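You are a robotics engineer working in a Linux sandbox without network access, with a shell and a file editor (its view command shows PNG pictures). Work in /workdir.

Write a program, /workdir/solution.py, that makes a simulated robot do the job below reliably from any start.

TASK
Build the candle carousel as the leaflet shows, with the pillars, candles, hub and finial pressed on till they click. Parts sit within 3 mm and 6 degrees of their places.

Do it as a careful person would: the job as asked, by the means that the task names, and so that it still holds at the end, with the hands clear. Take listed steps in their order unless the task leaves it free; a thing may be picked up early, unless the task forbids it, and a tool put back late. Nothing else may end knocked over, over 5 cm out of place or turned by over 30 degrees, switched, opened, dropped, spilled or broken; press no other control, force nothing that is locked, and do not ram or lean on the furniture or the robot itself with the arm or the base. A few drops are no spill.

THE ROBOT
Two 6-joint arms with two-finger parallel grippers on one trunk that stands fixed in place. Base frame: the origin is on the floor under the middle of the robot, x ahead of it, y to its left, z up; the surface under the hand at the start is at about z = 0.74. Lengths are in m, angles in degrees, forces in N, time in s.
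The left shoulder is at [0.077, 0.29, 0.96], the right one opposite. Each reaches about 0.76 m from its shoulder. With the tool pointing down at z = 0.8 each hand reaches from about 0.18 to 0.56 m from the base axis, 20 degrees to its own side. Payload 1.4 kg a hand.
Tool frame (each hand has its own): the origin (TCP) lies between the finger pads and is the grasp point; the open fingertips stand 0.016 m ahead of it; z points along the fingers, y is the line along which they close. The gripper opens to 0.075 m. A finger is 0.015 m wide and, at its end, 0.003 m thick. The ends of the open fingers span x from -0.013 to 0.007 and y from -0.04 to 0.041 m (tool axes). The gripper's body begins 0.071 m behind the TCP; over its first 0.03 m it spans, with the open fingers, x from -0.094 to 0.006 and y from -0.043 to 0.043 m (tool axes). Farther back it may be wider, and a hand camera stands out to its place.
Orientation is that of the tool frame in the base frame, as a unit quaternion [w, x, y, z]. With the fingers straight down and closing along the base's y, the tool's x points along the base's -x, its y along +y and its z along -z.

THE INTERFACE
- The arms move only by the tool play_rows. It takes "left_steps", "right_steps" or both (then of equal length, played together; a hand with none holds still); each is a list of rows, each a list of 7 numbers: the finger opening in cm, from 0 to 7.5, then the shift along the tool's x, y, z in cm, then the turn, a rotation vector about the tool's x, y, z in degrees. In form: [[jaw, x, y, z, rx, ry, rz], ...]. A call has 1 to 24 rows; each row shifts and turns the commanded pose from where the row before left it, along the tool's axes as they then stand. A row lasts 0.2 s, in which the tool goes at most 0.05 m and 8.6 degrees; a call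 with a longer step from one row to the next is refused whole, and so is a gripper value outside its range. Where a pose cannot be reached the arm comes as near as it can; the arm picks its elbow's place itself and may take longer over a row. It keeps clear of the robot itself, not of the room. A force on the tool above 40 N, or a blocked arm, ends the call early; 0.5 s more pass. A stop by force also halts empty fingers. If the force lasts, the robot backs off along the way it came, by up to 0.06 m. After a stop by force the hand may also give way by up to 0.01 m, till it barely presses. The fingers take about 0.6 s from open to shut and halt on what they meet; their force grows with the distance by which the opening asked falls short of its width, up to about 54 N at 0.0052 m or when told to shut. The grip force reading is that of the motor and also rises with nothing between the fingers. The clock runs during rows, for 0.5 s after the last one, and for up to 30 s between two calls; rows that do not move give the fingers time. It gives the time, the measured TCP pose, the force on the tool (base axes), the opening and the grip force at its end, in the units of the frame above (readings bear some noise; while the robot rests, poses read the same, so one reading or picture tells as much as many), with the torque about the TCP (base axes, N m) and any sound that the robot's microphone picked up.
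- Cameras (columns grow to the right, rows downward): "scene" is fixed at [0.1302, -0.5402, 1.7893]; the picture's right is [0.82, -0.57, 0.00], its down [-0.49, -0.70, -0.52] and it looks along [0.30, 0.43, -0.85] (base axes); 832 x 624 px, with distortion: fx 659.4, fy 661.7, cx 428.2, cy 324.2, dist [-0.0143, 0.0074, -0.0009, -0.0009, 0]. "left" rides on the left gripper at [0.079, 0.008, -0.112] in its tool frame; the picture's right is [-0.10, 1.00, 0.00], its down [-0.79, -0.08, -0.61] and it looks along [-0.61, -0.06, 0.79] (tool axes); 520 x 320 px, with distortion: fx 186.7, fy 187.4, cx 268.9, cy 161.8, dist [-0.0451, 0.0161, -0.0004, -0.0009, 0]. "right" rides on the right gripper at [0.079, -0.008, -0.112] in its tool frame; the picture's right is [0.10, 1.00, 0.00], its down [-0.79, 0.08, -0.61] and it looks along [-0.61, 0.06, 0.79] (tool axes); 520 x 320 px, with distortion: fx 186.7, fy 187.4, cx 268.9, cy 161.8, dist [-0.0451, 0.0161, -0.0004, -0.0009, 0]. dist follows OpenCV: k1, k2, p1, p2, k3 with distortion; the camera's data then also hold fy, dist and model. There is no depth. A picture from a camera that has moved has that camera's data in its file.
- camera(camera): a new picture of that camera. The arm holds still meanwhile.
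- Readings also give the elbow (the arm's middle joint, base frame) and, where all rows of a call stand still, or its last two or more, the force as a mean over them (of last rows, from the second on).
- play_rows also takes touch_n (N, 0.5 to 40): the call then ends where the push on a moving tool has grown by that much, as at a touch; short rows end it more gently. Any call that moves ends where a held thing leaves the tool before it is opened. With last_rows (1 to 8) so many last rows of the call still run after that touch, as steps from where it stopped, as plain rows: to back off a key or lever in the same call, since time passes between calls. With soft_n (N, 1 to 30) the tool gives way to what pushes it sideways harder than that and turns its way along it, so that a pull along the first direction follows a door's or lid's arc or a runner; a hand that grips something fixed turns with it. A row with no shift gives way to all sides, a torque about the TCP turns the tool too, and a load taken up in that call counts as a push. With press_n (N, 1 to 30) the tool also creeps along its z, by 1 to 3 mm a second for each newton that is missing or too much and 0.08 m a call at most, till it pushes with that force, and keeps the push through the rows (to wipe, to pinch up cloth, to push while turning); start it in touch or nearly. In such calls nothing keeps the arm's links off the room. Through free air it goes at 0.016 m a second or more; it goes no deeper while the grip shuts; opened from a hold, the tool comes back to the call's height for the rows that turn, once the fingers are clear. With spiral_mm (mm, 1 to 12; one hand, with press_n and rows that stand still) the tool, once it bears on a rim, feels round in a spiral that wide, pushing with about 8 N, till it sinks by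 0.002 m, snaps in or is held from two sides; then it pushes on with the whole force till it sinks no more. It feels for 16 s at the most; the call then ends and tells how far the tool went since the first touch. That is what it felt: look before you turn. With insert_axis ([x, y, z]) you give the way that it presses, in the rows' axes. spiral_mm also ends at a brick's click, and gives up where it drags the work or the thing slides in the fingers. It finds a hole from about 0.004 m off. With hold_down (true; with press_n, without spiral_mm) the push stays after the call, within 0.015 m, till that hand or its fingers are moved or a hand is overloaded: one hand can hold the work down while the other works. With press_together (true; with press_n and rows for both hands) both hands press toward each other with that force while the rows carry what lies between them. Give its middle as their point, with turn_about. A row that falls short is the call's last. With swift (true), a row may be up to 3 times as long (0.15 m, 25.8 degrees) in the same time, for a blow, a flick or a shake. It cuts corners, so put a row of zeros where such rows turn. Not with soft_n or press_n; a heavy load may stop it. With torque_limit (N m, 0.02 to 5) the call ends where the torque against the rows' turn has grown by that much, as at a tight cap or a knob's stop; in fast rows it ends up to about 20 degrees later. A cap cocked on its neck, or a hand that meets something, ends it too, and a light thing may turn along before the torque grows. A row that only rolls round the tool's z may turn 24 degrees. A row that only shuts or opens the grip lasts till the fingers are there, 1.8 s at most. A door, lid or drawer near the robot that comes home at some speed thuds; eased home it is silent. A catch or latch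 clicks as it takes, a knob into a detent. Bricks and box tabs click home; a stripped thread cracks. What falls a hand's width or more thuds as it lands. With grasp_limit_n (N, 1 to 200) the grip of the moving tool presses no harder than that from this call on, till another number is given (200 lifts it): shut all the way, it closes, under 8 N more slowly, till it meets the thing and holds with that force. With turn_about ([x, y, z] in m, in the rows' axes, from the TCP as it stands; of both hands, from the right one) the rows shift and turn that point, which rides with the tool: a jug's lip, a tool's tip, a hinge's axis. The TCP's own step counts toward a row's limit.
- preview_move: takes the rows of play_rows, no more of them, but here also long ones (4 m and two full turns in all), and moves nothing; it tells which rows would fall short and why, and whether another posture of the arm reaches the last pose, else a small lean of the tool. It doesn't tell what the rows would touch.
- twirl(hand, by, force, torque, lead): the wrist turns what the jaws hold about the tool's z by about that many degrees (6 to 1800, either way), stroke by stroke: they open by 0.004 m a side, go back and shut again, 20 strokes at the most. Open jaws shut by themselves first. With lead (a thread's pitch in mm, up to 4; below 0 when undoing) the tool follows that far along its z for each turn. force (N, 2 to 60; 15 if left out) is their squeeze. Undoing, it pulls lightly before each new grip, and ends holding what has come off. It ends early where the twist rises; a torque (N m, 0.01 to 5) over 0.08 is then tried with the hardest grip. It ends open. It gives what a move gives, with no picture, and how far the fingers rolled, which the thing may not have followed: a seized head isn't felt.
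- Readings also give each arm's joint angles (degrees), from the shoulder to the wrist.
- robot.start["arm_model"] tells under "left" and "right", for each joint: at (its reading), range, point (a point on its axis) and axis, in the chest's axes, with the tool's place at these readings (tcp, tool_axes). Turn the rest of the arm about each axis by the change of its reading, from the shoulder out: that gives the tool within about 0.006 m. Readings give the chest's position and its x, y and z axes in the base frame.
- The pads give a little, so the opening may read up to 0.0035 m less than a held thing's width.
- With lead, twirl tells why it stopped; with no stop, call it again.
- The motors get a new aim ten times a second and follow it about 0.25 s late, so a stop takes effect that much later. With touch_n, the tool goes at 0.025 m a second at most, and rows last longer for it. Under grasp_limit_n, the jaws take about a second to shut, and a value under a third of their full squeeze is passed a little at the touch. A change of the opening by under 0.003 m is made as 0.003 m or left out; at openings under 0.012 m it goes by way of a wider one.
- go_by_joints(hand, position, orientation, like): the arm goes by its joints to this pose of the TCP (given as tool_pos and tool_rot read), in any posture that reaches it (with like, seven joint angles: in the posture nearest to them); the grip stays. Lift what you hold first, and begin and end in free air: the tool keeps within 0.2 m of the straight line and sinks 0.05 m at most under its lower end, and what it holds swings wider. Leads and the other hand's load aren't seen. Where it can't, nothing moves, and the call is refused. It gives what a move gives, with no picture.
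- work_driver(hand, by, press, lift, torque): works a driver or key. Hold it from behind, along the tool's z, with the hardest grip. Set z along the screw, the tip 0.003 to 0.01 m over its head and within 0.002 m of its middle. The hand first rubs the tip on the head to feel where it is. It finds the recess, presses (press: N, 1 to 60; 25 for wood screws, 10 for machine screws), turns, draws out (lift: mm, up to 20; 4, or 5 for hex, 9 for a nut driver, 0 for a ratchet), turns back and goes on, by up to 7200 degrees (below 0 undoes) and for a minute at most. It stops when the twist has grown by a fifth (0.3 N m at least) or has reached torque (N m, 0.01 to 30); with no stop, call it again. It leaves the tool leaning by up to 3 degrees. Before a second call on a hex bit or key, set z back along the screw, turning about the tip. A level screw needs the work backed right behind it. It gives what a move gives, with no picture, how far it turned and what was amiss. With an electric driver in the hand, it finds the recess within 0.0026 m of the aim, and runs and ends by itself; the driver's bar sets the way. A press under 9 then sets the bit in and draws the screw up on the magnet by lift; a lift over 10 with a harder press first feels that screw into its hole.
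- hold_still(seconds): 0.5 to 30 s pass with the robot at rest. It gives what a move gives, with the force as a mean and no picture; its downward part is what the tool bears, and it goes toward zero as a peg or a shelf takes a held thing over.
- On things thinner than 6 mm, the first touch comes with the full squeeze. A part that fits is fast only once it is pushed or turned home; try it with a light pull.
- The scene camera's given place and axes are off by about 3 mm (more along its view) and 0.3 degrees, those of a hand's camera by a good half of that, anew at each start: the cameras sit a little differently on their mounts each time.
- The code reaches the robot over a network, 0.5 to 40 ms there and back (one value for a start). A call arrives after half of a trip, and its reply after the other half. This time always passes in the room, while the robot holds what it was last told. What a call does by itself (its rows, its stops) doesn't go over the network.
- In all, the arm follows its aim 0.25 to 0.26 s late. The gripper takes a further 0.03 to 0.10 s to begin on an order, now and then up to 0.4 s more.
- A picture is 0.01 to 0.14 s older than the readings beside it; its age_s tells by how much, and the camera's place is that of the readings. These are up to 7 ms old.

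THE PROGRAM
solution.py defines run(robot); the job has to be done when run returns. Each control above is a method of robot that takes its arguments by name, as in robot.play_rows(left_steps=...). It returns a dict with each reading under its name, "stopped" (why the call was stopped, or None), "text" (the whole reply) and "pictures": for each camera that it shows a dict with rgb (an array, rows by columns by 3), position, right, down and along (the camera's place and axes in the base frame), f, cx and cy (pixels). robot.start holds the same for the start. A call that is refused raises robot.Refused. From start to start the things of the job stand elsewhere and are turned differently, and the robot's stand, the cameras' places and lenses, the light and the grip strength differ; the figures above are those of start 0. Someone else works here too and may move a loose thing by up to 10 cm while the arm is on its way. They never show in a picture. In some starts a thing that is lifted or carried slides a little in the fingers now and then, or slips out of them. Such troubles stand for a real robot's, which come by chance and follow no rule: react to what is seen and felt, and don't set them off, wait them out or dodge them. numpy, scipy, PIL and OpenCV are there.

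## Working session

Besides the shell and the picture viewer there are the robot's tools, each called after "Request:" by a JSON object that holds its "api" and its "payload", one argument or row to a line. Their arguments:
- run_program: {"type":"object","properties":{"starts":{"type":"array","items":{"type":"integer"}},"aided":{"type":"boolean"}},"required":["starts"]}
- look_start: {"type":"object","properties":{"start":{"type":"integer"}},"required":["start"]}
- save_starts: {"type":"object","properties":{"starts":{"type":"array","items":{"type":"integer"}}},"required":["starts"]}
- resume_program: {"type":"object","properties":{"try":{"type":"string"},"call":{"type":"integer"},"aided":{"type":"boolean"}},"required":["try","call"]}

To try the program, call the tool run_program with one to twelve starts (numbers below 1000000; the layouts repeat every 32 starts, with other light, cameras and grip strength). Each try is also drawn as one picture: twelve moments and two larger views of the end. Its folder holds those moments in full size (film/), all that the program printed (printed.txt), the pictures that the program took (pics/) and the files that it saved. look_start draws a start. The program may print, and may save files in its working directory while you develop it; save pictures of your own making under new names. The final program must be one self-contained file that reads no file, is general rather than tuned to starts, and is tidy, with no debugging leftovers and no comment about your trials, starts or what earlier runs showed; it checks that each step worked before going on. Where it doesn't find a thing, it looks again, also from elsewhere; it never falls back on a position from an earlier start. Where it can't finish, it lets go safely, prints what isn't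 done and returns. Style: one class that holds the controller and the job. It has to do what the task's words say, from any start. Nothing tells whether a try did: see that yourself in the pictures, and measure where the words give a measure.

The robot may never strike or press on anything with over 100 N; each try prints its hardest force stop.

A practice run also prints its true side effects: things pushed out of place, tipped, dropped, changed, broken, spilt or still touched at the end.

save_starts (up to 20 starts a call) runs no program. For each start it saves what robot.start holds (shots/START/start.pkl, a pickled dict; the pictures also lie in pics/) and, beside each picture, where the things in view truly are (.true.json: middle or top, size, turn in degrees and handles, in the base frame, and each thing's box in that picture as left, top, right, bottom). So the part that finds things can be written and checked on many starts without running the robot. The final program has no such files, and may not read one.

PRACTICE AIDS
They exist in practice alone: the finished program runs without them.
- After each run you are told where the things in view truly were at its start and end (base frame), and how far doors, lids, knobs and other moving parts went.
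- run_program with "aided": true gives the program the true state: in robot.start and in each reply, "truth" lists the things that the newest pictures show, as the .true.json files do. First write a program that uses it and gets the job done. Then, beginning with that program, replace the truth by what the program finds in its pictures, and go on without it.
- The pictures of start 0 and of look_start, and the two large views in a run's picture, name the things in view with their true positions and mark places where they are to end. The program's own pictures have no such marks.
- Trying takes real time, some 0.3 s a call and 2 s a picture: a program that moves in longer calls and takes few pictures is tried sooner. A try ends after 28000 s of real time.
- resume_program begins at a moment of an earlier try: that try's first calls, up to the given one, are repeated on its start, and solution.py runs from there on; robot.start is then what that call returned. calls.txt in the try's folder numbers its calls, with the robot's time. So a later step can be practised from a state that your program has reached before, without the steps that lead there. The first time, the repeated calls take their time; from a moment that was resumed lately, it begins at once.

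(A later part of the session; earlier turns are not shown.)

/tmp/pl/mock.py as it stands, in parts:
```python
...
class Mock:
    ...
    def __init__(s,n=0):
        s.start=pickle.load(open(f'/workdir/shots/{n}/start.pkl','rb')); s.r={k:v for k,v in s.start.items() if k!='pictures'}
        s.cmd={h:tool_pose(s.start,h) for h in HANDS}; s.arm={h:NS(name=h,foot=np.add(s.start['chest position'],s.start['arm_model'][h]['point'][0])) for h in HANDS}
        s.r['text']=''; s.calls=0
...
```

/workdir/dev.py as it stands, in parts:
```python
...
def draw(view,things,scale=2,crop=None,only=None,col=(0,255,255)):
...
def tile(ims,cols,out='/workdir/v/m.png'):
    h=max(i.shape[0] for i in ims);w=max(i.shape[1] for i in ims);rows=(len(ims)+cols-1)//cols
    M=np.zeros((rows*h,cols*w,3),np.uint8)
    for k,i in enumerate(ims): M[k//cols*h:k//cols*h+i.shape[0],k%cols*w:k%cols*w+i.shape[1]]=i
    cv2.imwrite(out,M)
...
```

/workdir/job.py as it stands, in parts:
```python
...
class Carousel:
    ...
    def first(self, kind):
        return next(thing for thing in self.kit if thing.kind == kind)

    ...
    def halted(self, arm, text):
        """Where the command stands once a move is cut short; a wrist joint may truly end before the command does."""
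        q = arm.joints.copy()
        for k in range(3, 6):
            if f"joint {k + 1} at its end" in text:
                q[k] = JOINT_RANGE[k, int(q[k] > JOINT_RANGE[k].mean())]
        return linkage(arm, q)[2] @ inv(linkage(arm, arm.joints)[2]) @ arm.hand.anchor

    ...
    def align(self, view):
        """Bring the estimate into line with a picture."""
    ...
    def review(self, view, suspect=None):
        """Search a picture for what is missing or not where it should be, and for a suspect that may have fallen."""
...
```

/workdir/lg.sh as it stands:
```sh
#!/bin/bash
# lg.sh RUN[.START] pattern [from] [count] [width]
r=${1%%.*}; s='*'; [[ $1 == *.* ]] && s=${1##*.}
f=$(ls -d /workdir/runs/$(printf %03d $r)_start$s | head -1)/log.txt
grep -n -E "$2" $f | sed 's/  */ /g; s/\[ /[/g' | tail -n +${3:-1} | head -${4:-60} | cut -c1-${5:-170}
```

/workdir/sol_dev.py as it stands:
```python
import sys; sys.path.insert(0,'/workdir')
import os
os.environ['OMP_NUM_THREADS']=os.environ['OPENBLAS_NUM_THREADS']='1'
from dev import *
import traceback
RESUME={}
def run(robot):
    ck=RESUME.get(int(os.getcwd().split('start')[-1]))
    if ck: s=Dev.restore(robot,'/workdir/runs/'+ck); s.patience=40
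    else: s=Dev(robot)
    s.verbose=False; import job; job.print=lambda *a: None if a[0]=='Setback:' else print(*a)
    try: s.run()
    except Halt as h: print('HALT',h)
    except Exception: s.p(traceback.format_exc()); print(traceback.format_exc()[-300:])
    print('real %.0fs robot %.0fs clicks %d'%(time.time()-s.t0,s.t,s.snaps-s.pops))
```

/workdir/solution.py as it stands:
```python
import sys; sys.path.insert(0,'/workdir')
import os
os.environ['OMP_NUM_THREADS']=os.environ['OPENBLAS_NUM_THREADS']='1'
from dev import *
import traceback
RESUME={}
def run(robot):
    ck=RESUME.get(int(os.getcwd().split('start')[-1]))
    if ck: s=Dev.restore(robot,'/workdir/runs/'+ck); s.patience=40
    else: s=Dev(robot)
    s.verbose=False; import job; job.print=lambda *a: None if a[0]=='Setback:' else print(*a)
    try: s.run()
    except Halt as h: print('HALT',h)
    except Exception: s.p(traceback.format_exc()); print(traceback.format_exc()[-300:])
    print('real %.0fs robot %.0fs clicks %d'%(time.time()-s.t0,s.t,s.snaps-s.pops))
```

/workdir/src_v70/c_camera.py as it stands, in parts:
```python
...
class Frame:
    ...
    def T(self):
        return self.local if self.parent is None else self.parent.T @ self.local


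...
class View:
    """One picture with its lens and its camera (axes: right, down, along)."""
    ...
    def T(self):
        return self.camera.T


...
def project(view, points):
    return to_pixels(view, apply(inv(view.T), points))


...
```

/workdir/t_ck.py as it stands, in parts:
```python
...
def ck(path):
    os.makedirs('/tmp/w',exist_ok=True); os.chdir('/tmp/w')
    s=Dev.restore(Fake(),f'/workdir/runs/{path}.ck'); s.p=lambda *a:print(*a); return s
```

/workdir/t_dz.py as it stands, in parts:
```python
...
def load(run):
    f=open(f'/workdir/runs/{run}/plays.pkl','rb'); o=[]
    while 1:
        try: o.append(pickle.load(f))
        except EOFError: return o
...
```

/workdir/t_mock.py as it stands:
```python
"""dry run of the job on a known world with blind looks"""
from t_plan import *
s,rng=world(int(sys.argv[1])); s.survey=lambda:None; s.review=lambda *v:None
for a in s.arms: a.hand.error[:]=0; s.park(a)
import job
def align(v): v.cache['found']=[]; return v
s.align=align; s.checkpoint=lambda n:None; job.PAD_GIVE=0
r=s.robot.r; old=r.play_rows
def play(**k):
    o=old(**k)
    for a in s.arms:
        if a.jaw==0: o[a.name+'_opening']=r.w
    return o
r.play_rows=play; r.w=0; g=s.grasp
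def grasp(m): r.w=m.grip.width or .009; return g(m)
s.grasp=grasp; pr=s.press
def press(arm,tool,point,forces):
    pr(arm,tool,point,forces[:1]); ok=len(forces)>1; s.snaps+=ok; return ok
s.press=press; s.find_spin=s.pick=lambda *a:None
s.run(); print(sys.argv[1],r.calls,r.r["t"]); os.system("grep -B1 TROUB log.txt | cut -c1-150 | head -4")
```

```bash
cd /workdir; export OMP_NUM_THREADS=1; sed -i "s/NS(name=h,foot=/NS(name=h,hand=NS(error=np.zeros(40)),foot=/" mock.py; (timeout 500 python3 t_mock.py 3 2>&1 | tail -3) & ./lg.sh 70.309 'DOUBT base|SIGHT base|CHECKPOINT|LOOK [0-9]+ scene' 0 1000 150 | grep -B3 -A3 'base' | head -50; wait
```

```text
2:[0] CHECKPOINT c0 call 0 real 0 robot 0
4:[0] LOOK 1 scene moved [0. 0. 0. 0. 0. 0.] 0.00s 
37:[29] LOOK 6 scene moved [0.3 -1.1 -0.2 0. 0. -0. ] 1.82s tree 0.39/37
38:[29] SIGHT base 1.11 new [378. -4. 740.] False 
47:[38] LOOK 8 scene moved [0.5 -0.8 0. 0. 0. 0. ] 0.69s 
57:[44] CHECKPOINT c25 call 25 real 75 robot 27
59:[44] LOOK 10 scene moved [0.5 -0.5 0. 0. 0. 0. ] 2.56s vane 0.25/25
--
149:[220] LOOK 41 scene moved [0.2 -0.2 0.1 0. 0. -0. ] 1.00s vane 0.38/71 vane 0.00/27
157:[226] CHECKPOINT c126 call 126 real 293 robot 112
159:[226] LOOK 43 scene moved [0.2 -0.2 0. 0. 0. 0. ] 2.49s tree 0.54/30 vane 0.01/24
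165:[246] DOUBT base 0.58/101 0.00 0.01 [377.9 -4.3 740.5]
175:[258] LOOK 48 scene moved [0.2 -0.3 0.1 0. 0. 0. ] 1.45s yoke 0.43/91 tree 0.43/23
186:[265] CHECKPOINT c149 call 149 real 345 robot 128
188:[265] LOOK 50 scene moved [0.1 -0.2 0.1 0. 0. 0. ] 0.91s tree 0.48/26
--
422:[610] LOOK 113 scene moved [0. -0. 0. 0. 0. -0.] 0.82s cand 0.47/17
429:[617] CHECKPOINT c386 call 386 real 738 robot 299
431:[617] LOOK 115 scene moved [0. -0. 0. 0. 0. -0.] 0.81s 
436:[622] DOUBT base 0.59/239 0.22 0.30 [377.7 -4.3 740.8]
437:[622] SIGHT base 0.65 was 0.59 [377.1 -3.7 740. ] False [-0.6 0.6 -0.8]
447:[637] LOOK 120 scene moved [0. -0. 0. 0. 0. -0.] 1.25s yoke 0.54/188 pill 0.43/35 bloc 0.11/23
461:[652] CHECKPOINT c419 call 419 real 775 robot 323
463:[652] LOOK 123 scene moved [0. 0. -0. -0. 0. -0.] 0.69s yoke 0.45/157 bloc 0.03/30
--
985:[1657] LOOK 280 scene moved [-0. 0. -0. -0. -0. -0.] 0.62s hub 0.26/36 fini 0.19/27 bloc 0.09/40
994:[1679] CHECKPOINT c1136 call 1136 real 1838 robot 1041
996:[1679] LOOK 282 scene moved [-0. 0. -0. -0. -0. -0.] 0.97s hub 0.23/36 fini 0.15/27
1002:[1685] DOUBT base 0.09/100 0.06 0.43 [378. -4. 741.2]
1004:[1696] DOUBT base 0.03/81 0.04 0.27 [378. -4.1 741.2]
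1009:[1696] CHECKPOINT c1143 call 1143 real 1880 robot 1078
1011:[1696] LOOK 285 scene moved [-0.2 -0.2 -0.1 0. -0. 0. ] 0.57s turn 0.00/32 tree 0.00/21 hub 0.04/36 pill 0.00/31 pill 0.00/29 yoke 0.01/86 vane 0
1012:[1696] DOUBT base 0.02/171 -0.06 0.51 [378. -4.2 741.1]
1021:[1725] CHECKPOINT c1154 call 1154 real 1910 robot 1104
1023:[1725] LOOK 287 scene moved [-0. 0. -0. -0. -0. 0.] 0.60s turn 0.00/28 tree 0.00/21 hub 0.06/36 pill 0.00/31 pill 0.00/29 yoke 0.00/83 vane 0.01/
1024:[1725] DOUBT base 0.01/170 -0.08 0.50 [378.2 -4.2 741.2]
1035:[1749] CHECKPOINT c1165 call 1165 real 1924 robot 1112
1037:[1749] LOOK 289 scene moved [-0. -0. -0. 0. -0. 0.] 0.83s turn 0.00/31 tree 0.00/22 hub 0.05/35 pill 0.00/21 pill 0.00/29 yoke 0.02/87 vane 0.01/
1038:[1749] DOUBT base 0.02/151 -0.06 0.46 [378.6 -4.2 741.2]
1045:[1781] CHECKPOINT c1176 call 1176 real 1940 robot 1123
1047:[1781] LOOK 291 scene moved [0. -0. 0. 0. 0. 0.] 0.63s turn 0.00/31 tree 0.00/21 hub 0.03/36 pill 0.00/30 pill 0.00/29 yoke 0.03/87 vane 0.01/75 
1048:[1781] DOUBT base 0.02/172 -0.04 0.50 [379. -4.4 741.2]
1056:[1812] CHECKPOINT c1189 call 1189 real 1954 robot 1132
1058:[1812] LOOK 293 scene moved [-0. -0. -0. 0. -0. 0.] 0.63s turn 0.01/27 tree 0.00/21 hub 0.04/35 pill 0.00/30 pill 0.00/29 yoke 0.00/75 vane 0.01/
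1059:[1812] DOUBT base 0.01/169 -0.10 0.51 [379.1 -4.5 741.2]
1070:[1836] CHECKPOINT c1198 call 1198 real 1970 robot 1141
1072:[1836] LOOK 295 scene moved [0. -0. 0. 0. 0. 0.] 0.84s turn 0.00/31 tree 0.00/21 hub 0.05/35 pill 0.00/21 pill 0.00/29 yoke 0.01/90 vane 0.01/74 
1073:[1836] DOUBT base 0.02/150 -0.05 0.46 [379.3 -4.8 741.3]
1080:[1868] CHECKPOINT c1209 call 1209 real 1985 robot 1151
1082:[1868] LOOK 297 scene moved [0. -0. 0. 0. 0. 0.] 0.57s turn 0.00/31 tree 0.00/21 hub 0.03/35 pill 0.00/32 pill 0.00/30 yoke 0.04/88 vane 0.01/74 
Not done: 1 x turntable not built in, 3 x tree not built in, 3 x pillar not built in, 3 x candle not built in, 1 x yoke not built in, 1 x hub not built in, 6 x vane not built in, 1 x finial not built in
3 2 8.2
```

```bash
cd /workdir; export OMP_NUM_THREADS=1; grep -n "class View" -A14 src/c_camera.py; grep -n "def make_view" -A16 src/c_camera.py; cat > t_base.py <<'E'
from t_ck import *
for c,n in (('070_start309/c1143',285),('070_start309/c1154',287)):
    s=ck(c); d=pickle.load(open(f'/workdir/runs/070_start309/looks/{n:03d}.pkl','rb'))
    v=View(d['image'].astype(np.float32),d['K'],d['dist'],s.scene); v.cache['n']=n; t=time.time()
    s.review(s.align(v)); print(s.first('base').T[:3,3]/MM,s.first('base') in s.things,time.time()-t)
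tile([draw(v,s.things,2,(*project(v,s.first('base').T[:3,3]),400))],1)
E
python3 t_base.py | cut -c1-200
```

```text
44:class View:
45-    """One picture with its lens and its camera (axes: right, down, along)."""
46-    image: np.ndarray
47-    K: np.ndarray
48-    dist: np.ndarray
49-    camera: Frame
50-    cache: dict = field(default_factory=dict)
51-
52-    @property
53-    def T(self):
54-        return self.camera.T
55-
56-
57-def camera_pose(picture):
58-    u, _, v = np.linalg.svd(np.column_stack([picture[axis] for axis in ("right", "down", "along")]))
73:def make_view(picture, camera, usual):
74-    """A picture with its exposure and colour cast evened out on the table top."""
75-    K = np.array([[picture["f"], 0, picture["cx"]], [0, picture.get("fy", picture["f"]), picture["cy"]], [0, 0, 1]])
76-    image = np.float32(picture["rgb"] * (COLOURS[TABLE, 0] / table_colour(picture["rgb"], usual)))
77-    return View(image, K, np.array(picture.get("dist", np.zeros(5)), float), camera)
78-
79-
80-def to_pixels(view, local):
81-    """Pixels of points given in the camera's axes; points behind it land outside the picture."""
82-    depth = np.maximum(local[..., 2], 1e-3)
83-    x, y = np.clip(local[..., 0] / depth, -2.2, 2.2), np.clip(local[..., 1] / depth, -2.2, 2.2)
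84-    x = np.where(depth > 5e-3, x, 2.2)
85-    (k1, k2, p1, p2, k3), ((fx, _, cx), (_, fy, cy), _) = view.dist.tolist(), view.K.tolist()
86-    r = x * x + y * y
87-    radial = 1 + r * (k1 + r * (k2 + r * k3))
88-    u = fx * (x * radial + 2 * p1 * x * y + p2 * (r + 2 * x * x)) + cx
89-    v = fy * (y * radial + p1 * (r + 2 * y * y) + 2 * p2 * x * y) + cy
LOOK 285 scene moved [-0.2 -0.2 -0.1  0.  -0.   0. ] 0.57s turn 0.00/32 tree 0.00/21 hub 0.04/36 pill 0.00/31 pill 0.00/29 yoke 0.01/86 vane 0.01/75 vane 0.02/89 vane 0.00/84 vane 0.13/92 vane 0.02/88
   DOUBT base 0.02/172 -0.06 0.51 [378.   -4.2 741.1]
   SIGHT base 0.69 was 0.02 [423.1  64.1 740. ] False [45.1 68.3 -1.1]
   DOUBT block 0.18/42 0.01 1.00 [ 263.1 -394.4  740.1]
[423.2  64.2 740. ] True 2.2161879539489746
LOOK 287 scene moved [-0.  0. -0. -0. -0.  0.] 0.42s turn 0.00/28 tree 0.00/21 hub 0.06/36 pill 0.00/31 pill 0.00/29 yoke 0.00/83 vane 0.01/75 vane 0.02/89 vane 0.00/64 vane 0.13/92 vane 0.02/66 vane 
   DOUBT base 0.01/170 -0.08 0.50 [378.2  -4.2 741.2]
   DOUBT tray 0.58/247 0.44 1.00 [329.1 286.9 740. ]
   SIGHT tray 0.60 was 0.58 [329.  287.4 740. ] False [-0.1  0.5 -0. ]
[378.2  -4.2 741.2] True 2.2099990844726562
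```

```bash
cd /workdir; cp -r src src_v71; cp sol_dev.py solution.py
```

```text
(no output)
```

Request:
{"api": "run_program", "payload": {
  "starts": [220,222,212,309,210,219,229,231,234,236],
  "aided": true
}}

```text
start 220: the program ran to its end; ended at 1280 s after 854 calls; force stops 0; side effects: none; picture: runs/071_start220/film.png
truly, at the start (base frame, m): carousel base middle [0.443, 0.005, 0.756], turned -83.0 degrees; turntable middle [0.324, -0.532, 0.83], turned 5.0 degrees; fir tree middle [0.247, 0.03, 0.771], turned -157.0 degrees; fir tree middle [0.443, -0.212, 0.771], turned -1.0 degrees; fir tree middle [0.256, -0.104, 0.771], turned -108.0 degrees; three-armed yoke middle [0.551, -0.416, 0.752], turned -98.0 degrees; vane middle [0.202, 0.3, 0.744], turned -67.0 degrees; vane middle [0.358, 0.377, 0.752], turned -81.0 degrees; vane middle [0.34, 0.215, 0.767], turned 0.0 degrees; vane middle [0.555, 0.437, 0.747], turned 5.0 degrees; vane middle [0.646, 0.276, 0.747], turned 127.0 degrees; vane middle [0.482, 0.159, 0.747], turned 29.0 degrees; pillar middle [0.381, -0.203, 0.825], turned -104.0 degrees; candle middle [0.327, -0.19, 0.783], turned -104.0 degrees; pillar middle [0.368, -0.254, 0.825], turned -104.0 degrees; candle middle [0.315, -0.24, 0.783], turned -104.0 degrees
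truly, at the end (base frame, m): carousel base middle [0.443, 0.004, 0.756], turned -83.0 degrees; turntable middle [0.443, 0.004, 0.844], turned 152.0 degrees; fir tree middle [0.409, 0.003, 0.801], turned -62.0 degrees; fir tree middle [0.461, -0.025, 0.802], turned 74.0 degrees; fir tree middle [0.459, 0.034, 0.801], turned -106.0 degrees; three-armed yoke middle [0.432, 0.02, 0.901], turned 37.0 degrees; vane middle [0.486, -0.052, 0.962], turned -53.0 degrees; vane middle [0.373, -0.005, 0.962], turned -173.0 degrees; vane middle [0.416, -0.061, 0.962], turned -113.0 degrees; vane middle [0.513, 0.013, 0.962], turned 7.0 degrees; vane middle [0.4, 0.061, 0.962], turned 127.0 degrees; vane middle [0.47, 0.07, 0.962], turned 67.0 degrees; pillar middle [0.515, 0.013, 0.823], turned -118.0 degrees; candle middle [0.481, 0.095, 0.797], turned -101.0 degrees; pillar middle [0.399, 0.063, 0.823], turned -93.0 degrees; candle middle [0.346, -0.007, 0.797], turned 87.0 degrees
All parts are built in.
real 1568s robot 1280s clicks 8

start 222: the program ran to its end; ended at 1573 s after 1012 calls; force stops 0; side effects: none; picture: runs/071_start222/film.png
truly, at the start (base frame, m): carousel base middle [0.55, -0.003, 0.756], turned -88.0 degrees; turntable middle [0.404, -0.506, 0.838], turned 38.0 degrees; fir tree middle [0.369, -0.144, 0.771], turned -71.0 degrees; fir tree middle [0.62, -0.203, 0.771], turned 158.0 degrees; fir tree middle [0.313, -0.269, 0.771], turned 166.0 degrees; three-armed yoke middle [0.664, -0.361, 0.752], turned 18.0 degrees; vane middle [0.462, 0.386, 0.752], turned -28.0 degrees; vane middle [0.44, 0.29, 0.767], turned 0.0 degrees; vane middle [0.44, 0.215, 0.767], turned 0.0 degrees; vane middle [0.76, 0.288,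 0.747], turned -13.0 degrees; vane middle [0.59, 0.29, 0.767], turned 0.0 degrees; vane middle [0.613, 0.191, 0.747], turned -69.0 degrees; pillar middle [0.516, -0.186, 0.825], turned -92.0 degrees; candle middle [0.461, -0.184, 0.783], turned -92.0 degrees; pillar middle [0.515, -0.238, 0.825], turned -92.0 degrees; candle middle [0.46, -0.236, 0.783], turned -92.0 degrees
truly, at the end (base frame, m): carousel base middle [0.551, -0.003, 0.756], turned -88.0 degrees; turntable middle [0.551, -0.004, 0.844], turned 69.0 degrees; fir tree middle [0.546, 0.031, 0.802], turned -81.0 degrees; fir tree middle [0.525, -0.025, 0.801], turned 139.0 degrees; fir tree middle [0.583, -0.016, 0.801], turned 58.0 degrees; three-armed yoke middle [0.541, 0.012, 0.901], turned 32.0 degrees; vane middle [0.546, 0.067, 0.962], turned 94.0 degrees; vane middle [0.557, -0.074, 0.961], turned -86.0 degrees; vane middle [0.615, -0.034, 0.961], turned -26.0 degrees; vane middle [0.488, 0.027, 0.962], turned 154.0 degrees; vane middle [0.493, -0.044, 0.962], turned -146.0 degrees; vane middle [0.61, 0.036, 0.962], turned 34.0 degrees; pillar middle [0.624, 0.0, 0.823], turned -121.0 degrees; candle middle [0.604, -0.086, 0.797], turned -38.0 degrees; pillar middle [0.512, 0.059, 0.823], turned -110.0 degrees; candle middle [0.597, 0.084, 0.797], turned -105.0 degrees
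All parts are built in.
real 1799s robot 1573s clicks 8

start 212: the program ran to its end; ended at 1107 s after 758 calls; force stops 0; side effects: none; picture: runs/071_start212/film.png
truly, at the start (base frame, m): carousel base middle [0.513, 0.17, 0.756], turned -100.0 degrees; turntable middle [0.323, -0.274, 0.844], turned 156.0 degrees; fir tree middle [0.288, 0.192, 0.771], turned -16.0 degrees; fir tree middle [0.494, -0.012, 0.771], turned -173.0 degrees; fir tree middle [0.601, -0.018, 0.771], turned 168.0 degrees; three-armed yoke middle [0.704, -0.182, 0.752], turned 89.0 degrees; vane middle [0.332, 0.609, 0.747], turned 152.0 degrees; vane middle [0.409, 0.42, 0.755], turned -180.0 degrees; vane middle [0.39, 0.365, 0.767], turned 0.0 degrees; vane middle [0.54, 0.515, 0.767], turned 0.0 degrees; vane middle [0.604, 0.373, 0.747], turned 162.0 degrees; vane middle [0.485, 0.61, 0.747], turned 32.0 degrees; pillar middle [0.412, -0.026, 0.825], turned -96.0 degrees; candle middle [0.358, -0.021, 0.783], turned -96.0 degrees; pillar middle [0.407, -0.078, 0.825], turned -96.0 degrees; candle middle [0.353, -0.073, 0.783], turned -96.0 degrees
truly, at the end (base frame, m): carousel base middle [0.514, 0.171, 0.756], turned -100.0 degrees; turntable middle [0.513, 0.171, 0.844], turned -28.0 degrees; fir tree middle [0.495, 0.2, 0.802], turned -126.0 degrees; fir tree middle [0.548, 0.172, 0.801], turned 69.0 degrees; fir tree middle [0.498, 0.141, 0.801], turned -100.0 degrees; three-armed yoke middle [0.502, 0.157, 0.901], turned 140.0 degrees; vane middle [0.458, 0.214, 0.962], turned 142.0 degrees; vane middle [0.448, 0.144, 0.962], turned -158.0 degrees; vane middle [0.579, 0.197, 0.962], turned 22.0 degrees; vane middle [0.523, 0.241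, 0.962], turned 82.0 degrees; vane middle [0.504, 0.101, 0.962], turned -98.0 degrees; vane middle [0.569, 0.127, 0.962], turned -38.0 degrees; pillar middle [0.586, 0.158, 0.823], turned -60.0 degrees; candle middle [0.547, 0.079, 0.797], turned -51.0 degrees; pillar middle [0.467, 0.115, 0.823], turned -57.0 degrees; candle middle [0.577, 0.246, 0.797], turned -60.0 degrees
All parts are built in.
real 1397s robot 1108s clicks 8

start 309: the program ran to its end; ended at 1489 s after 1043 calls; force stops 0; side effects: none; picture: runs/071_start309/film.png
truly, at the start (base frame, m): carousel base middle [0.378, 0.0, 0.756], turned -90.0 degrees; turntable middle [0.245, -0.523, 0.838], turned 24.0 degrees; fir tree middle [0.195, -0.279, 0.759], turned 71.0 degrees; fir tree middle [0.189, -0.378, 0.751], turned 86.0 degrees; fir tree middle [0.261, -0.331, 0.763], turned -77.0 degrees; three-armed yoke middle [0.547, -0.331, 0.752], turned 71.0 degrees; vane middle [0.399, 0.524, 0.747], turned 135.0 degrees; vane middle [0.308, 0.283, 0.767], turned -5.0 degrees; vane middle [0.301, 0.209, 0.767], turned -5.0 degrees; vane middle [0.527, 0.357, 0.747], turned -68.0 degrees; vane middle [0.574, 0.072, 0.747], turned -118.0 degrees; vane middle [0.19, 0.241, 0.747], turned -96.0 degrees; pillar middle [0.341, -0.168, 0.825], turned -85.0 degrees; candle middle [0.286, -0.172, 0.783], turned -85.0 degrees; pillar middle [0.345, -0.22, 0.825], turned -85.0 degrees; candle middle [0.29, -0.224, 0.783], turned -85.0 degrees
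truly, at the end (base frame, m): carousel base middle [0.378, 0.0, 0.756], turned -90.0 degrees; turntable middle [0.378, 0.0, 0.844], turned -121.0 degrees; fir tree middle [0.378, -0.035, 0.802], turned 120.0 degrees; fir tree middle [0.408, 0.016, 0.801], turned 23.0 degrees; fir tree middle [0.349, 0.017, 0.802], turned -67.0 degrees; three-armed yoke middle [0.37, -0.016, 0.901], turned 150.0 degrees; vane middle [0.311, -0.024, 0.962], turned -161.0 degrees; vane middle [0.325, 0.046, 0.962], turned 139.0 degrees; vane middle [0.392, 0.069, 0.962], turned 79.0 degrees; vane middle [0.365, -0.07, 0.962], turned -101.0 degrees; vane middle [0.445, 0.023, 0.962], turned 19.0 degrees; vane middle [0.432, -0.046, 0.962], turned -41.0 degrees; pillar middle [0.451, 0.0, 0.823], turned -116.0 degrees; candle middle [0.427, -0.085, 0.797], turned 179.0 degrees; pillar middle [0.342, 0.063, 0.823], turned -86.0 degrees; candle middle [0.428, 0.084, 0.797], turned -76.0 degrees
All parts are built in.
real 1736s robot 1489s clicks 8

start 210: the program ran to its end; ended at 1157 s after 802 calls; force stops 0; side effects: none; picture: runs/071_start210/film.png
truly, at the start (base frame, m): carousel base middle [0.472, 0.011, 0.756], turned -91.0 degrees; turntable middle [0.364, -0.433, 0.844], turned -110.0 degrees; fir tree middle [0.277, -0.045, 0.771], turned 74.0 degrees; fir tree middle [0.257, -0.308, 0.771], turned -110.0 degrees; fir tree middle [0.621, -0.18, 0.771], turned -124.0 degrees; three-armed yoke middle [0.577, -0.365, 0.752], turned 172.0 degrees; vane middle [0.257, 0.236, 0.747], turned -97.0 degrees; vane middle [0.415, 0.472, 0.751], turned 90.0 degrees; vane middle [0.375, 0.238, 0.767], turned 0.0 degrees; vane middle [0.574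, 0.375, 0.747], turned -61.0 degrees; vane middle [0.395, 0.34, 0.755], turned -69.0 degrees; vane middle [0.609, 0.197, 0.747], turned 170.0 degrees; pillar middle [0.408, -0.188, 0.825], turned -92.0 degrees; candle middle [0.353, -0.186, 0.783], turned -92.0 degrees; pillar middle [0.406, -0.24, 0.825], turned -92.0 degrees; candle middle [0.351, -0.238, 0.783], turned -92.0 degrees
truly, at the end (base frame, m): carousel base middle [0.472, 0.011, 0.756], turned -91.0 degrees; turntable middle [0.472, 0.011, 0.844], turned 129.0 degrees; fir tree middle [0.477, -0.023, 0.802], turned 57.0 degrees; fir tree middle [0.498, 0.033, 0.801], turned -133.0 degrees; fir tree middle [0.44, 0.023, 0.801], turned 168.0 degrees; three-armed yoke middle [0.49, 0.012, 0.901], turned -91.0 degrees; vane middle [0.403, 0.03, 0.962], turned 165.0 degrees; vane middle [0.489, -0.057, 0.962], turned -75.0 degrees; vane middle [0.54, -0.007, 0.962], turned -15.0 degrees; vane middle [0.522, 0.061, 0.962], turned 45.0 degrees; vane middle [0.421, -0.038, 0.962], turned -135.0 degrees; vane middle [0.454, 0.08, 0.962], turned 105.0 degrees; pillar middle [0.545, 0.01, 0.823], turned -113.0 degrees; candle middle [0.522, 0.095, 0.797], turned -98.0 degrees; pillar middle [0.434, -0.051, 0.823], turned -42.0 degrees; candle middle [0.374, 0.013, 0.797], turned -31.0 degrees
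All parts are built in.
real 1410s robot 1157s clicks 8

start 219: the program ran to its end; ended at 815 s after 444 calls; force stops 0; side effects: carousel tree2 on the floor; picture: runs/071_start219/film.png
truly, at the start (base frame, m): carousel base middle [0.437, 0.013, 0.756], turned -85.0 degrees; turntable middle [0.219, -0.403, 0.83], turned -27.0 degrees; fir tree middle [0.264, 0.047, 0.771], turned 109.0 degrees; fir tree middle [0.218, 0.008, 0.771], turned -33.0 degrees; fir tree middle [0.226, -0.23, 0.771], turned -49.0 degrees; three-armed yoke middle [0.536, -0.278, 0.752], turned -31.0 degrees; vane middle [0.348, 0.349, 0.767], turned -1.0 degrees; vane middle [0.346, 0.274, 0.767], turned -1.0 degrees; vane middle [0.344, 0.199, 0.767], turned -1.0 degrees; vane middle [0.605, 0.233, 0.747], turned 41.0 degrees; vane middle [0.219, 0.313, 0.747], turned 114.0 degrees; vane middle [0.459, 0.495, 0.747], turned -174.0 degrees; pillar middle [0.373, -0.178, 0.825], turned -90.0 degrees; candle middle [0.318, -0.178, 0.783], turned -90.0 degrees; pillar middle [0.373, -0.23, 0.825], turned -90.0 degrees; candle middle [0.318, -0.23, 0.783], turned -90.0 degrees
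truly, at the end (base frame, m): carousel base middle [0.437, 0.013, 0.756], turned -85.0 degrees; turntable middle [0.436, 0.016, 0.845], turned -74.0 degrees; fir tree middle [0.404, 0.005, 0.801], turned -81.0 degrees; fir tree middle [0.445, 0.048, 0.801], turned -21.0 degrees; three-armed yoke middle [0.536, -0.278, 0.752], turned -31.0 degrees; vane middle [0.348, 0.349, 0.767], turned -1.0 degrees; vane middle [0.346, 0.274, 0.767], turned -1.0 degrees; vane middle [0.344, 0.199, 0.767], turned -1.0 degrees; vane middle [0.545, 0.486, 0.747], turned 176.0 degrees; vane middle [0.219, 0.313, 0.747], turned 114.0 degrees; vane middle [0.315, 0.452, 0.747], turned 34.0 degrees; pillar middle [0.373, -0.178, 0.825], turned -90.0 degrees; candle middle [0.318, -0.178, 0.783], turned -90.0 degrees; pillar middle [0.373, -0.23, 0.825], turned -90.0 degrees; candle middle [0.318, -0.23, 0.783], turned -90.0 degrees; pillar middle [0.373, -0.282, 0.825], turned -90.0 degrees
Not done: 1 x tree not built in, 3 x pillar not built in, 3 x candle not built in, 1 x yoke not built in, 1 x hub not built in, 6 x vane not built in, 1 x finial not built in
real 910s robot 815s clicks 0

start 229: the program ran to its end; ended at 1240 s after 854 calls; force stops 0; side effects: none; picture: runs/071_start229/film.png
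truly, at the start (base frame, m): carousel base middle [0.455, -0.012, 0.756], turned -86.0 degrees; turntable middle [0.364, -0.455, 0.83], turned -136.0 degrees; fir tree middle [0.227, 0.08, 0.771], turned 156.0 degrees; fir tree middle [0.432, -0.332, 0.771], turned 83.0 degrees; three-armed yoke middle [0.575, -0.266, 0.752], turned 85.0 degrees; vane middle [0.35, 0.402, 0.751], turned 79.0 degrees; vane middle [0.248, 0.428, 0.754], turned -80.0 degrees; vane middle [0.34, 0.215, 0.767], turned 0.0 degrees; vane middle [0.593, 0.361, 0.747], turned -86.0 degrees; vane middle [0.49, 0.29, 0.767], turned 0.0 degrees; vane middle [0.54, 0.182, 0.747], turned 4.0 degrees; pillar middle [0.352, -0.186, 0.825], turned -91.0 degrees; candle middle [0.297, -0.185, 0.783], turned -91.0 degrees; pillar middle [0.351, -0.238, 0.825], turned -91.0 degrees; candle middle [0.296, -0.237, 0.783], turned -91.0 degrees; pillar middle [0.35, -0.29, 0.825], turned -91.0 degrees
truly, at the end (base frame, m): carousel base middle [0.455, -0.012, 0.756], turned -86.0 degrees; turntable middle [0.455, -0.012, 0.844], turned 116.0 degrees; fir tree middle [0.486, 0.002, 0.801], turned 162.0 degrees; fir tree middle [0.427, 0.007, 0.802], turned 12.0 degrees; fir tree middle [0.452, -0.046, 0.801], turned 41.0 degrees; three-armed yoke middle [0.447, -0.029, 0.901], turned 154.0 degrees; vane middle [0.473, 0.056, 0.962], turned 75.0 degrees; vane middle [0.387, -0.031, 0.962], turned -165.0 degrees; vane middle [0.404, 0.037, 0.962], turned 135.0 degrees; vane middle [0.505, -0.062, 0.962], turned -45.0 degrees; vane middle [0.523, 0.007, 0.962], turned 15.0 degrees; vane middle [0.437, -0.081, 0.962], turned -105.0 degrees; pillar middle [0.414, 0.048, 0.823], turned -87.0 degrees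; candle middle [0.509, -0.094, 0.797], turned -147.0 degrees; pillar middle [0.528, -0.008, 0.823], turned -177.0 degrees; candle middle [0.357, -0.019, 0.797], turned 93.0 degrees
All parts are built in.
real 1514s robot 1240s clicks 8

start 231: the program ran to its end; ended at 1215 s after 859 calls; force stops 0; side effects: none; picture: runs/071_start231/film.png
truly, at the start (base frame, m): carousel base middle [0.492, 0.049, 0.756], turned -88.0 degrees; turntable middle [0.387, -0.48, 0.83], turned -69.0 degrees; fir tree middle [0.26, -0.092, 0.771], turned -124.0 degrees; fir tree middle [0.302, -0.183, 0.771], turned 175.0 degrees; fir tree middle [0.277, -0.342, 0.771], turned 134.0 degrees; three-armed yoke middle [0.609, -0.287, 0.752], turned 87.0 degrees; vane middle [0.356, 0.507, 0.747], turned -79.0 degrees; vane middle [0.295, 0.265, 0.754], turned -58.0 degrees; vane middle [0.297, 0.443, 0.747], turned 102.0 degrees; vane middle [0.56, 0.501, 0.747], turned 81.0 degrees; vane middle [0.54, 0.34, 0.767], turned 0.0 degrees; vane middle [0.631, 0.238, 0.747], turned 26.0 degrees; pillar middle [0.447, -0.128, 0.825], turned -84.0 degrees; candle middle [0.392, -0.133, 0.783], turned -84.0 degrees; pillar middle [0.452, -0.18, 0.825], turned -84.0 degrees; candle middle [0.397, -0.185, 0.783], turned -84.0 degrees
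truly, at the end (base frame, m): carousel base middle [0.492, 0.049, 0.756], turned -88.0 degrees; turntable middle [0.492, 0.049, 0.844], turned -156.0 degrees; fir tree middle [0.525, 0.046, 0.801], turned 139.0 degrees; fir tree middle [0.472, 0.021, 0.802], turned -38.0 degrees; fir tree middle [0.477, 0.08, 0.801], turned 13.0 degrees; three-armed yoke middle [0.483, 0.033, 0.901], turned 152.0 degrees; vane middle [0.44, 0.0, 0.962], turned -136.0 degrees; vane middle [0.543, 0.098, 0.961], turned 44.0 degrees; vane middle [0.56, 0.029, 0.962], turned -16.0 degrees; vane middle [0.509, -0.02, 0.962], turned -76.0 degrees; vane middle [0.475, 0.118, 0.962], turned 104.0 degrees; vane middle [0.424, 0.069, 0.962], turned 164.0 degrees; pillar middle [0.457, -0.015, 0.823], turned -68.0 degrees; candle middle [0.394, 0.046, 0.797], turned -57.0 degrees; pillar middle [0.564, 0.052, 0.823], turned -148.0 degrees; candle middle [0.543, -0.034, 0.797], turned -53.0 degrees
All parts are built in.
real 1528s robot 1215s clicks 8

start 234: the program ran to its end; ended at 1311 s after 890 calls; force stops 1, the hardest at 40 N; side effects: none; picture: runs/071_start234/film.png
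truly, at the start (base frame, m): carousel base middle [0.423, 0.157, 0.756], turned -85.0 degrees; turntable middle [0.289, -0.372, 0.83], turned -80.0 degrees; fir tree middle [0.263, 0.118, 0.771], turned -148.0 degrees; fir tree middle [0.206, 0.061, 0.771], turned -3.0 degrees; fir tree middle [0.187, -0.107, 0.751], turned -126.0 degrees; three-armed yoke middle [0.567, -0.222, 0.752], turned -109.0 degrees; vane middle [0.529, 0.374, 0.747], turned -94.0 degrees; vane middle [0.34, 0.44, 0.767], turned 0.0 degrees; vane middle [0.3, 0.318, 0.75], turned 5.0 degrees; vane middle [0.384, 0.63, 0.747], turned -69.0 degrees; vane middle [0.237, 0.478, 0.747], turned 101.0 degrees; vane middle [0.553, 0.525, 0.747], turned 11.0 degrees; pillar middle [0.36, -0.025, 0.825], turned -81.0 degrees; candle middle [0.306, -0.034, 0.783], turned -81.0 degrees; pillar middle [0.369, -0.076, 0.825], turned -81.0 degrees; candle middle [0.315, -0.085, 0.783], turned -81.0 degrees
truly, at the end (base frame, m): carousel base middle [0.423, 0.157, 0.756], turned -86.0 degrees; turntable middle [0.423, 0.157, 0.844], turned -59.0 degrees; fir tree middle [0.422, 0.191, 0.802], turned 108.0 degrees; fir tree middle [0.394, 0.139, 0.801], turned 123.0 degrees; fir tree middle [0.453, 0.14, 0.801], turned -16.0 degrees; three-armed yoke middle [0.441, 0.158, 0.901], turned -86.0 degrees; vane middle [0.488, 0.128, 0.962], turned -24.0 degrees; vane middle [0.48, 0.199, 0.962], turned 36.0 degrees; vane middle [0.415, 0.227, 0.962], turned 96.0 degrees; vane middle [0.358, 0.185, 0.962], turned 156.0 degrees; vane middle [0.366, 0.114, 0.962], turned -144.0 degrees; vane middle [0.431, 0.086, 0.962], turned -84.0 degrees; pillar middle [0.496, 0.162, 0.823], turned -52.0 degrees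; candle middle [0.479, 0.076, 0.797], turned -1.0 degrees; pillar middle [0.392, 0.091, 0.823], turned -50.0 degrees; candle middle [0.466, 0.245, 0.797], turned -26.0 degrees
All parts are built in.
real 1608s robot 1311s clicks 8

start 236: the program ran to its end; ended at 1289 s after 982 calls; force stops 0; side effects: none; picture: runs/071_start236/film.png
truly, at the start (base frame, m): carousel base middle [0.501, 0.041, 0.756], turned -98.0 degrees; turntable middle [0.324, -0.5, 0.83], turned 158.0 degrees; fir tree middle [0.456, -0.403, 0.771], turned 175.0 degrees; fir tree middle [0.446, -0.282, 0.771], turned -88.0 degrees; fir tree middle [0.536, -0.138, 0.771], turned -22.0 degrees; three-armed yoke middle [0.693, -0.325, 0.752], turned 139.0 degrees; vane middle [0.273, 0.393, 0.747], turned -81.0 degrees; vane middle [0.54, 0.251, 0.747], turned -86.0 degrees; vane middle [0.406, 0.309, 0.755], turned 93.0 degrees; vane middle [0.413, 0.5, 0.747], turned 166.0 degrees; vane middle [0.645, 0.486, 0.747], turned -142.0 degrees; vane middle [0.636, 0.341, 0.747], turned -61.0 degrees; pillar middle [0.395, -0.157, 0.825], turned -91.0 degrees; candle middle [0.34, -0.156, 0.783], turned -91.0 degrees; pillar middle [0.394, -0.209, 0.825], turned -91.0 degrees; candle middle [0.339, -0.208, 0.783], turned -91.0 degrees
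truly, at the end (base frame, m): carousel base middle [0.502, 0.041, 0.756], turned -98.0 degrees; turntable middle [0.501, 0.042, 0.844], turned -7.0 degrees; fir tree middle [0.498, 0.008, 0.802], turned -119.0 degrees; fir tree middle [0.533, 0.055, 0.801], turned 11.0 degrees; fir tree middle [0.474, 0.062, 0.801], turned 6.0 degrees; three-armed yoke middle [0.491, 0.027, 0.901], turned 142.0 degrees; vane middle [0.431, 0.045, 0.962], turned 178.0 degrees; vane middle [0.573, 0.039, 0.962], turned -2.0 degrees; vane middle [0.464, -0.018, 0.962], turned -122.0 degrees; vane middle [0.535, -0.021, 0.962], turned -62.0 degrees; vane middle [0.469, 0.105, 0.961], turned 118.0 degrees; vane middle [0.539, 0.102, 0.961], turned 58.0 degrees; pillar middle [0.574, 0.032, 0.823], turned -114.0 degrees; candle middle [0.539, -0.049, 0.797], turned -83.0 degrees; pillar middle [0.474, 0.109, 0.823], turned -79.0 degrees; candle middle [0.404, 0.054, 0.797], turned -83.0 degrees
All parts are built in.
real 1610s robot 1289s clicks 8
```

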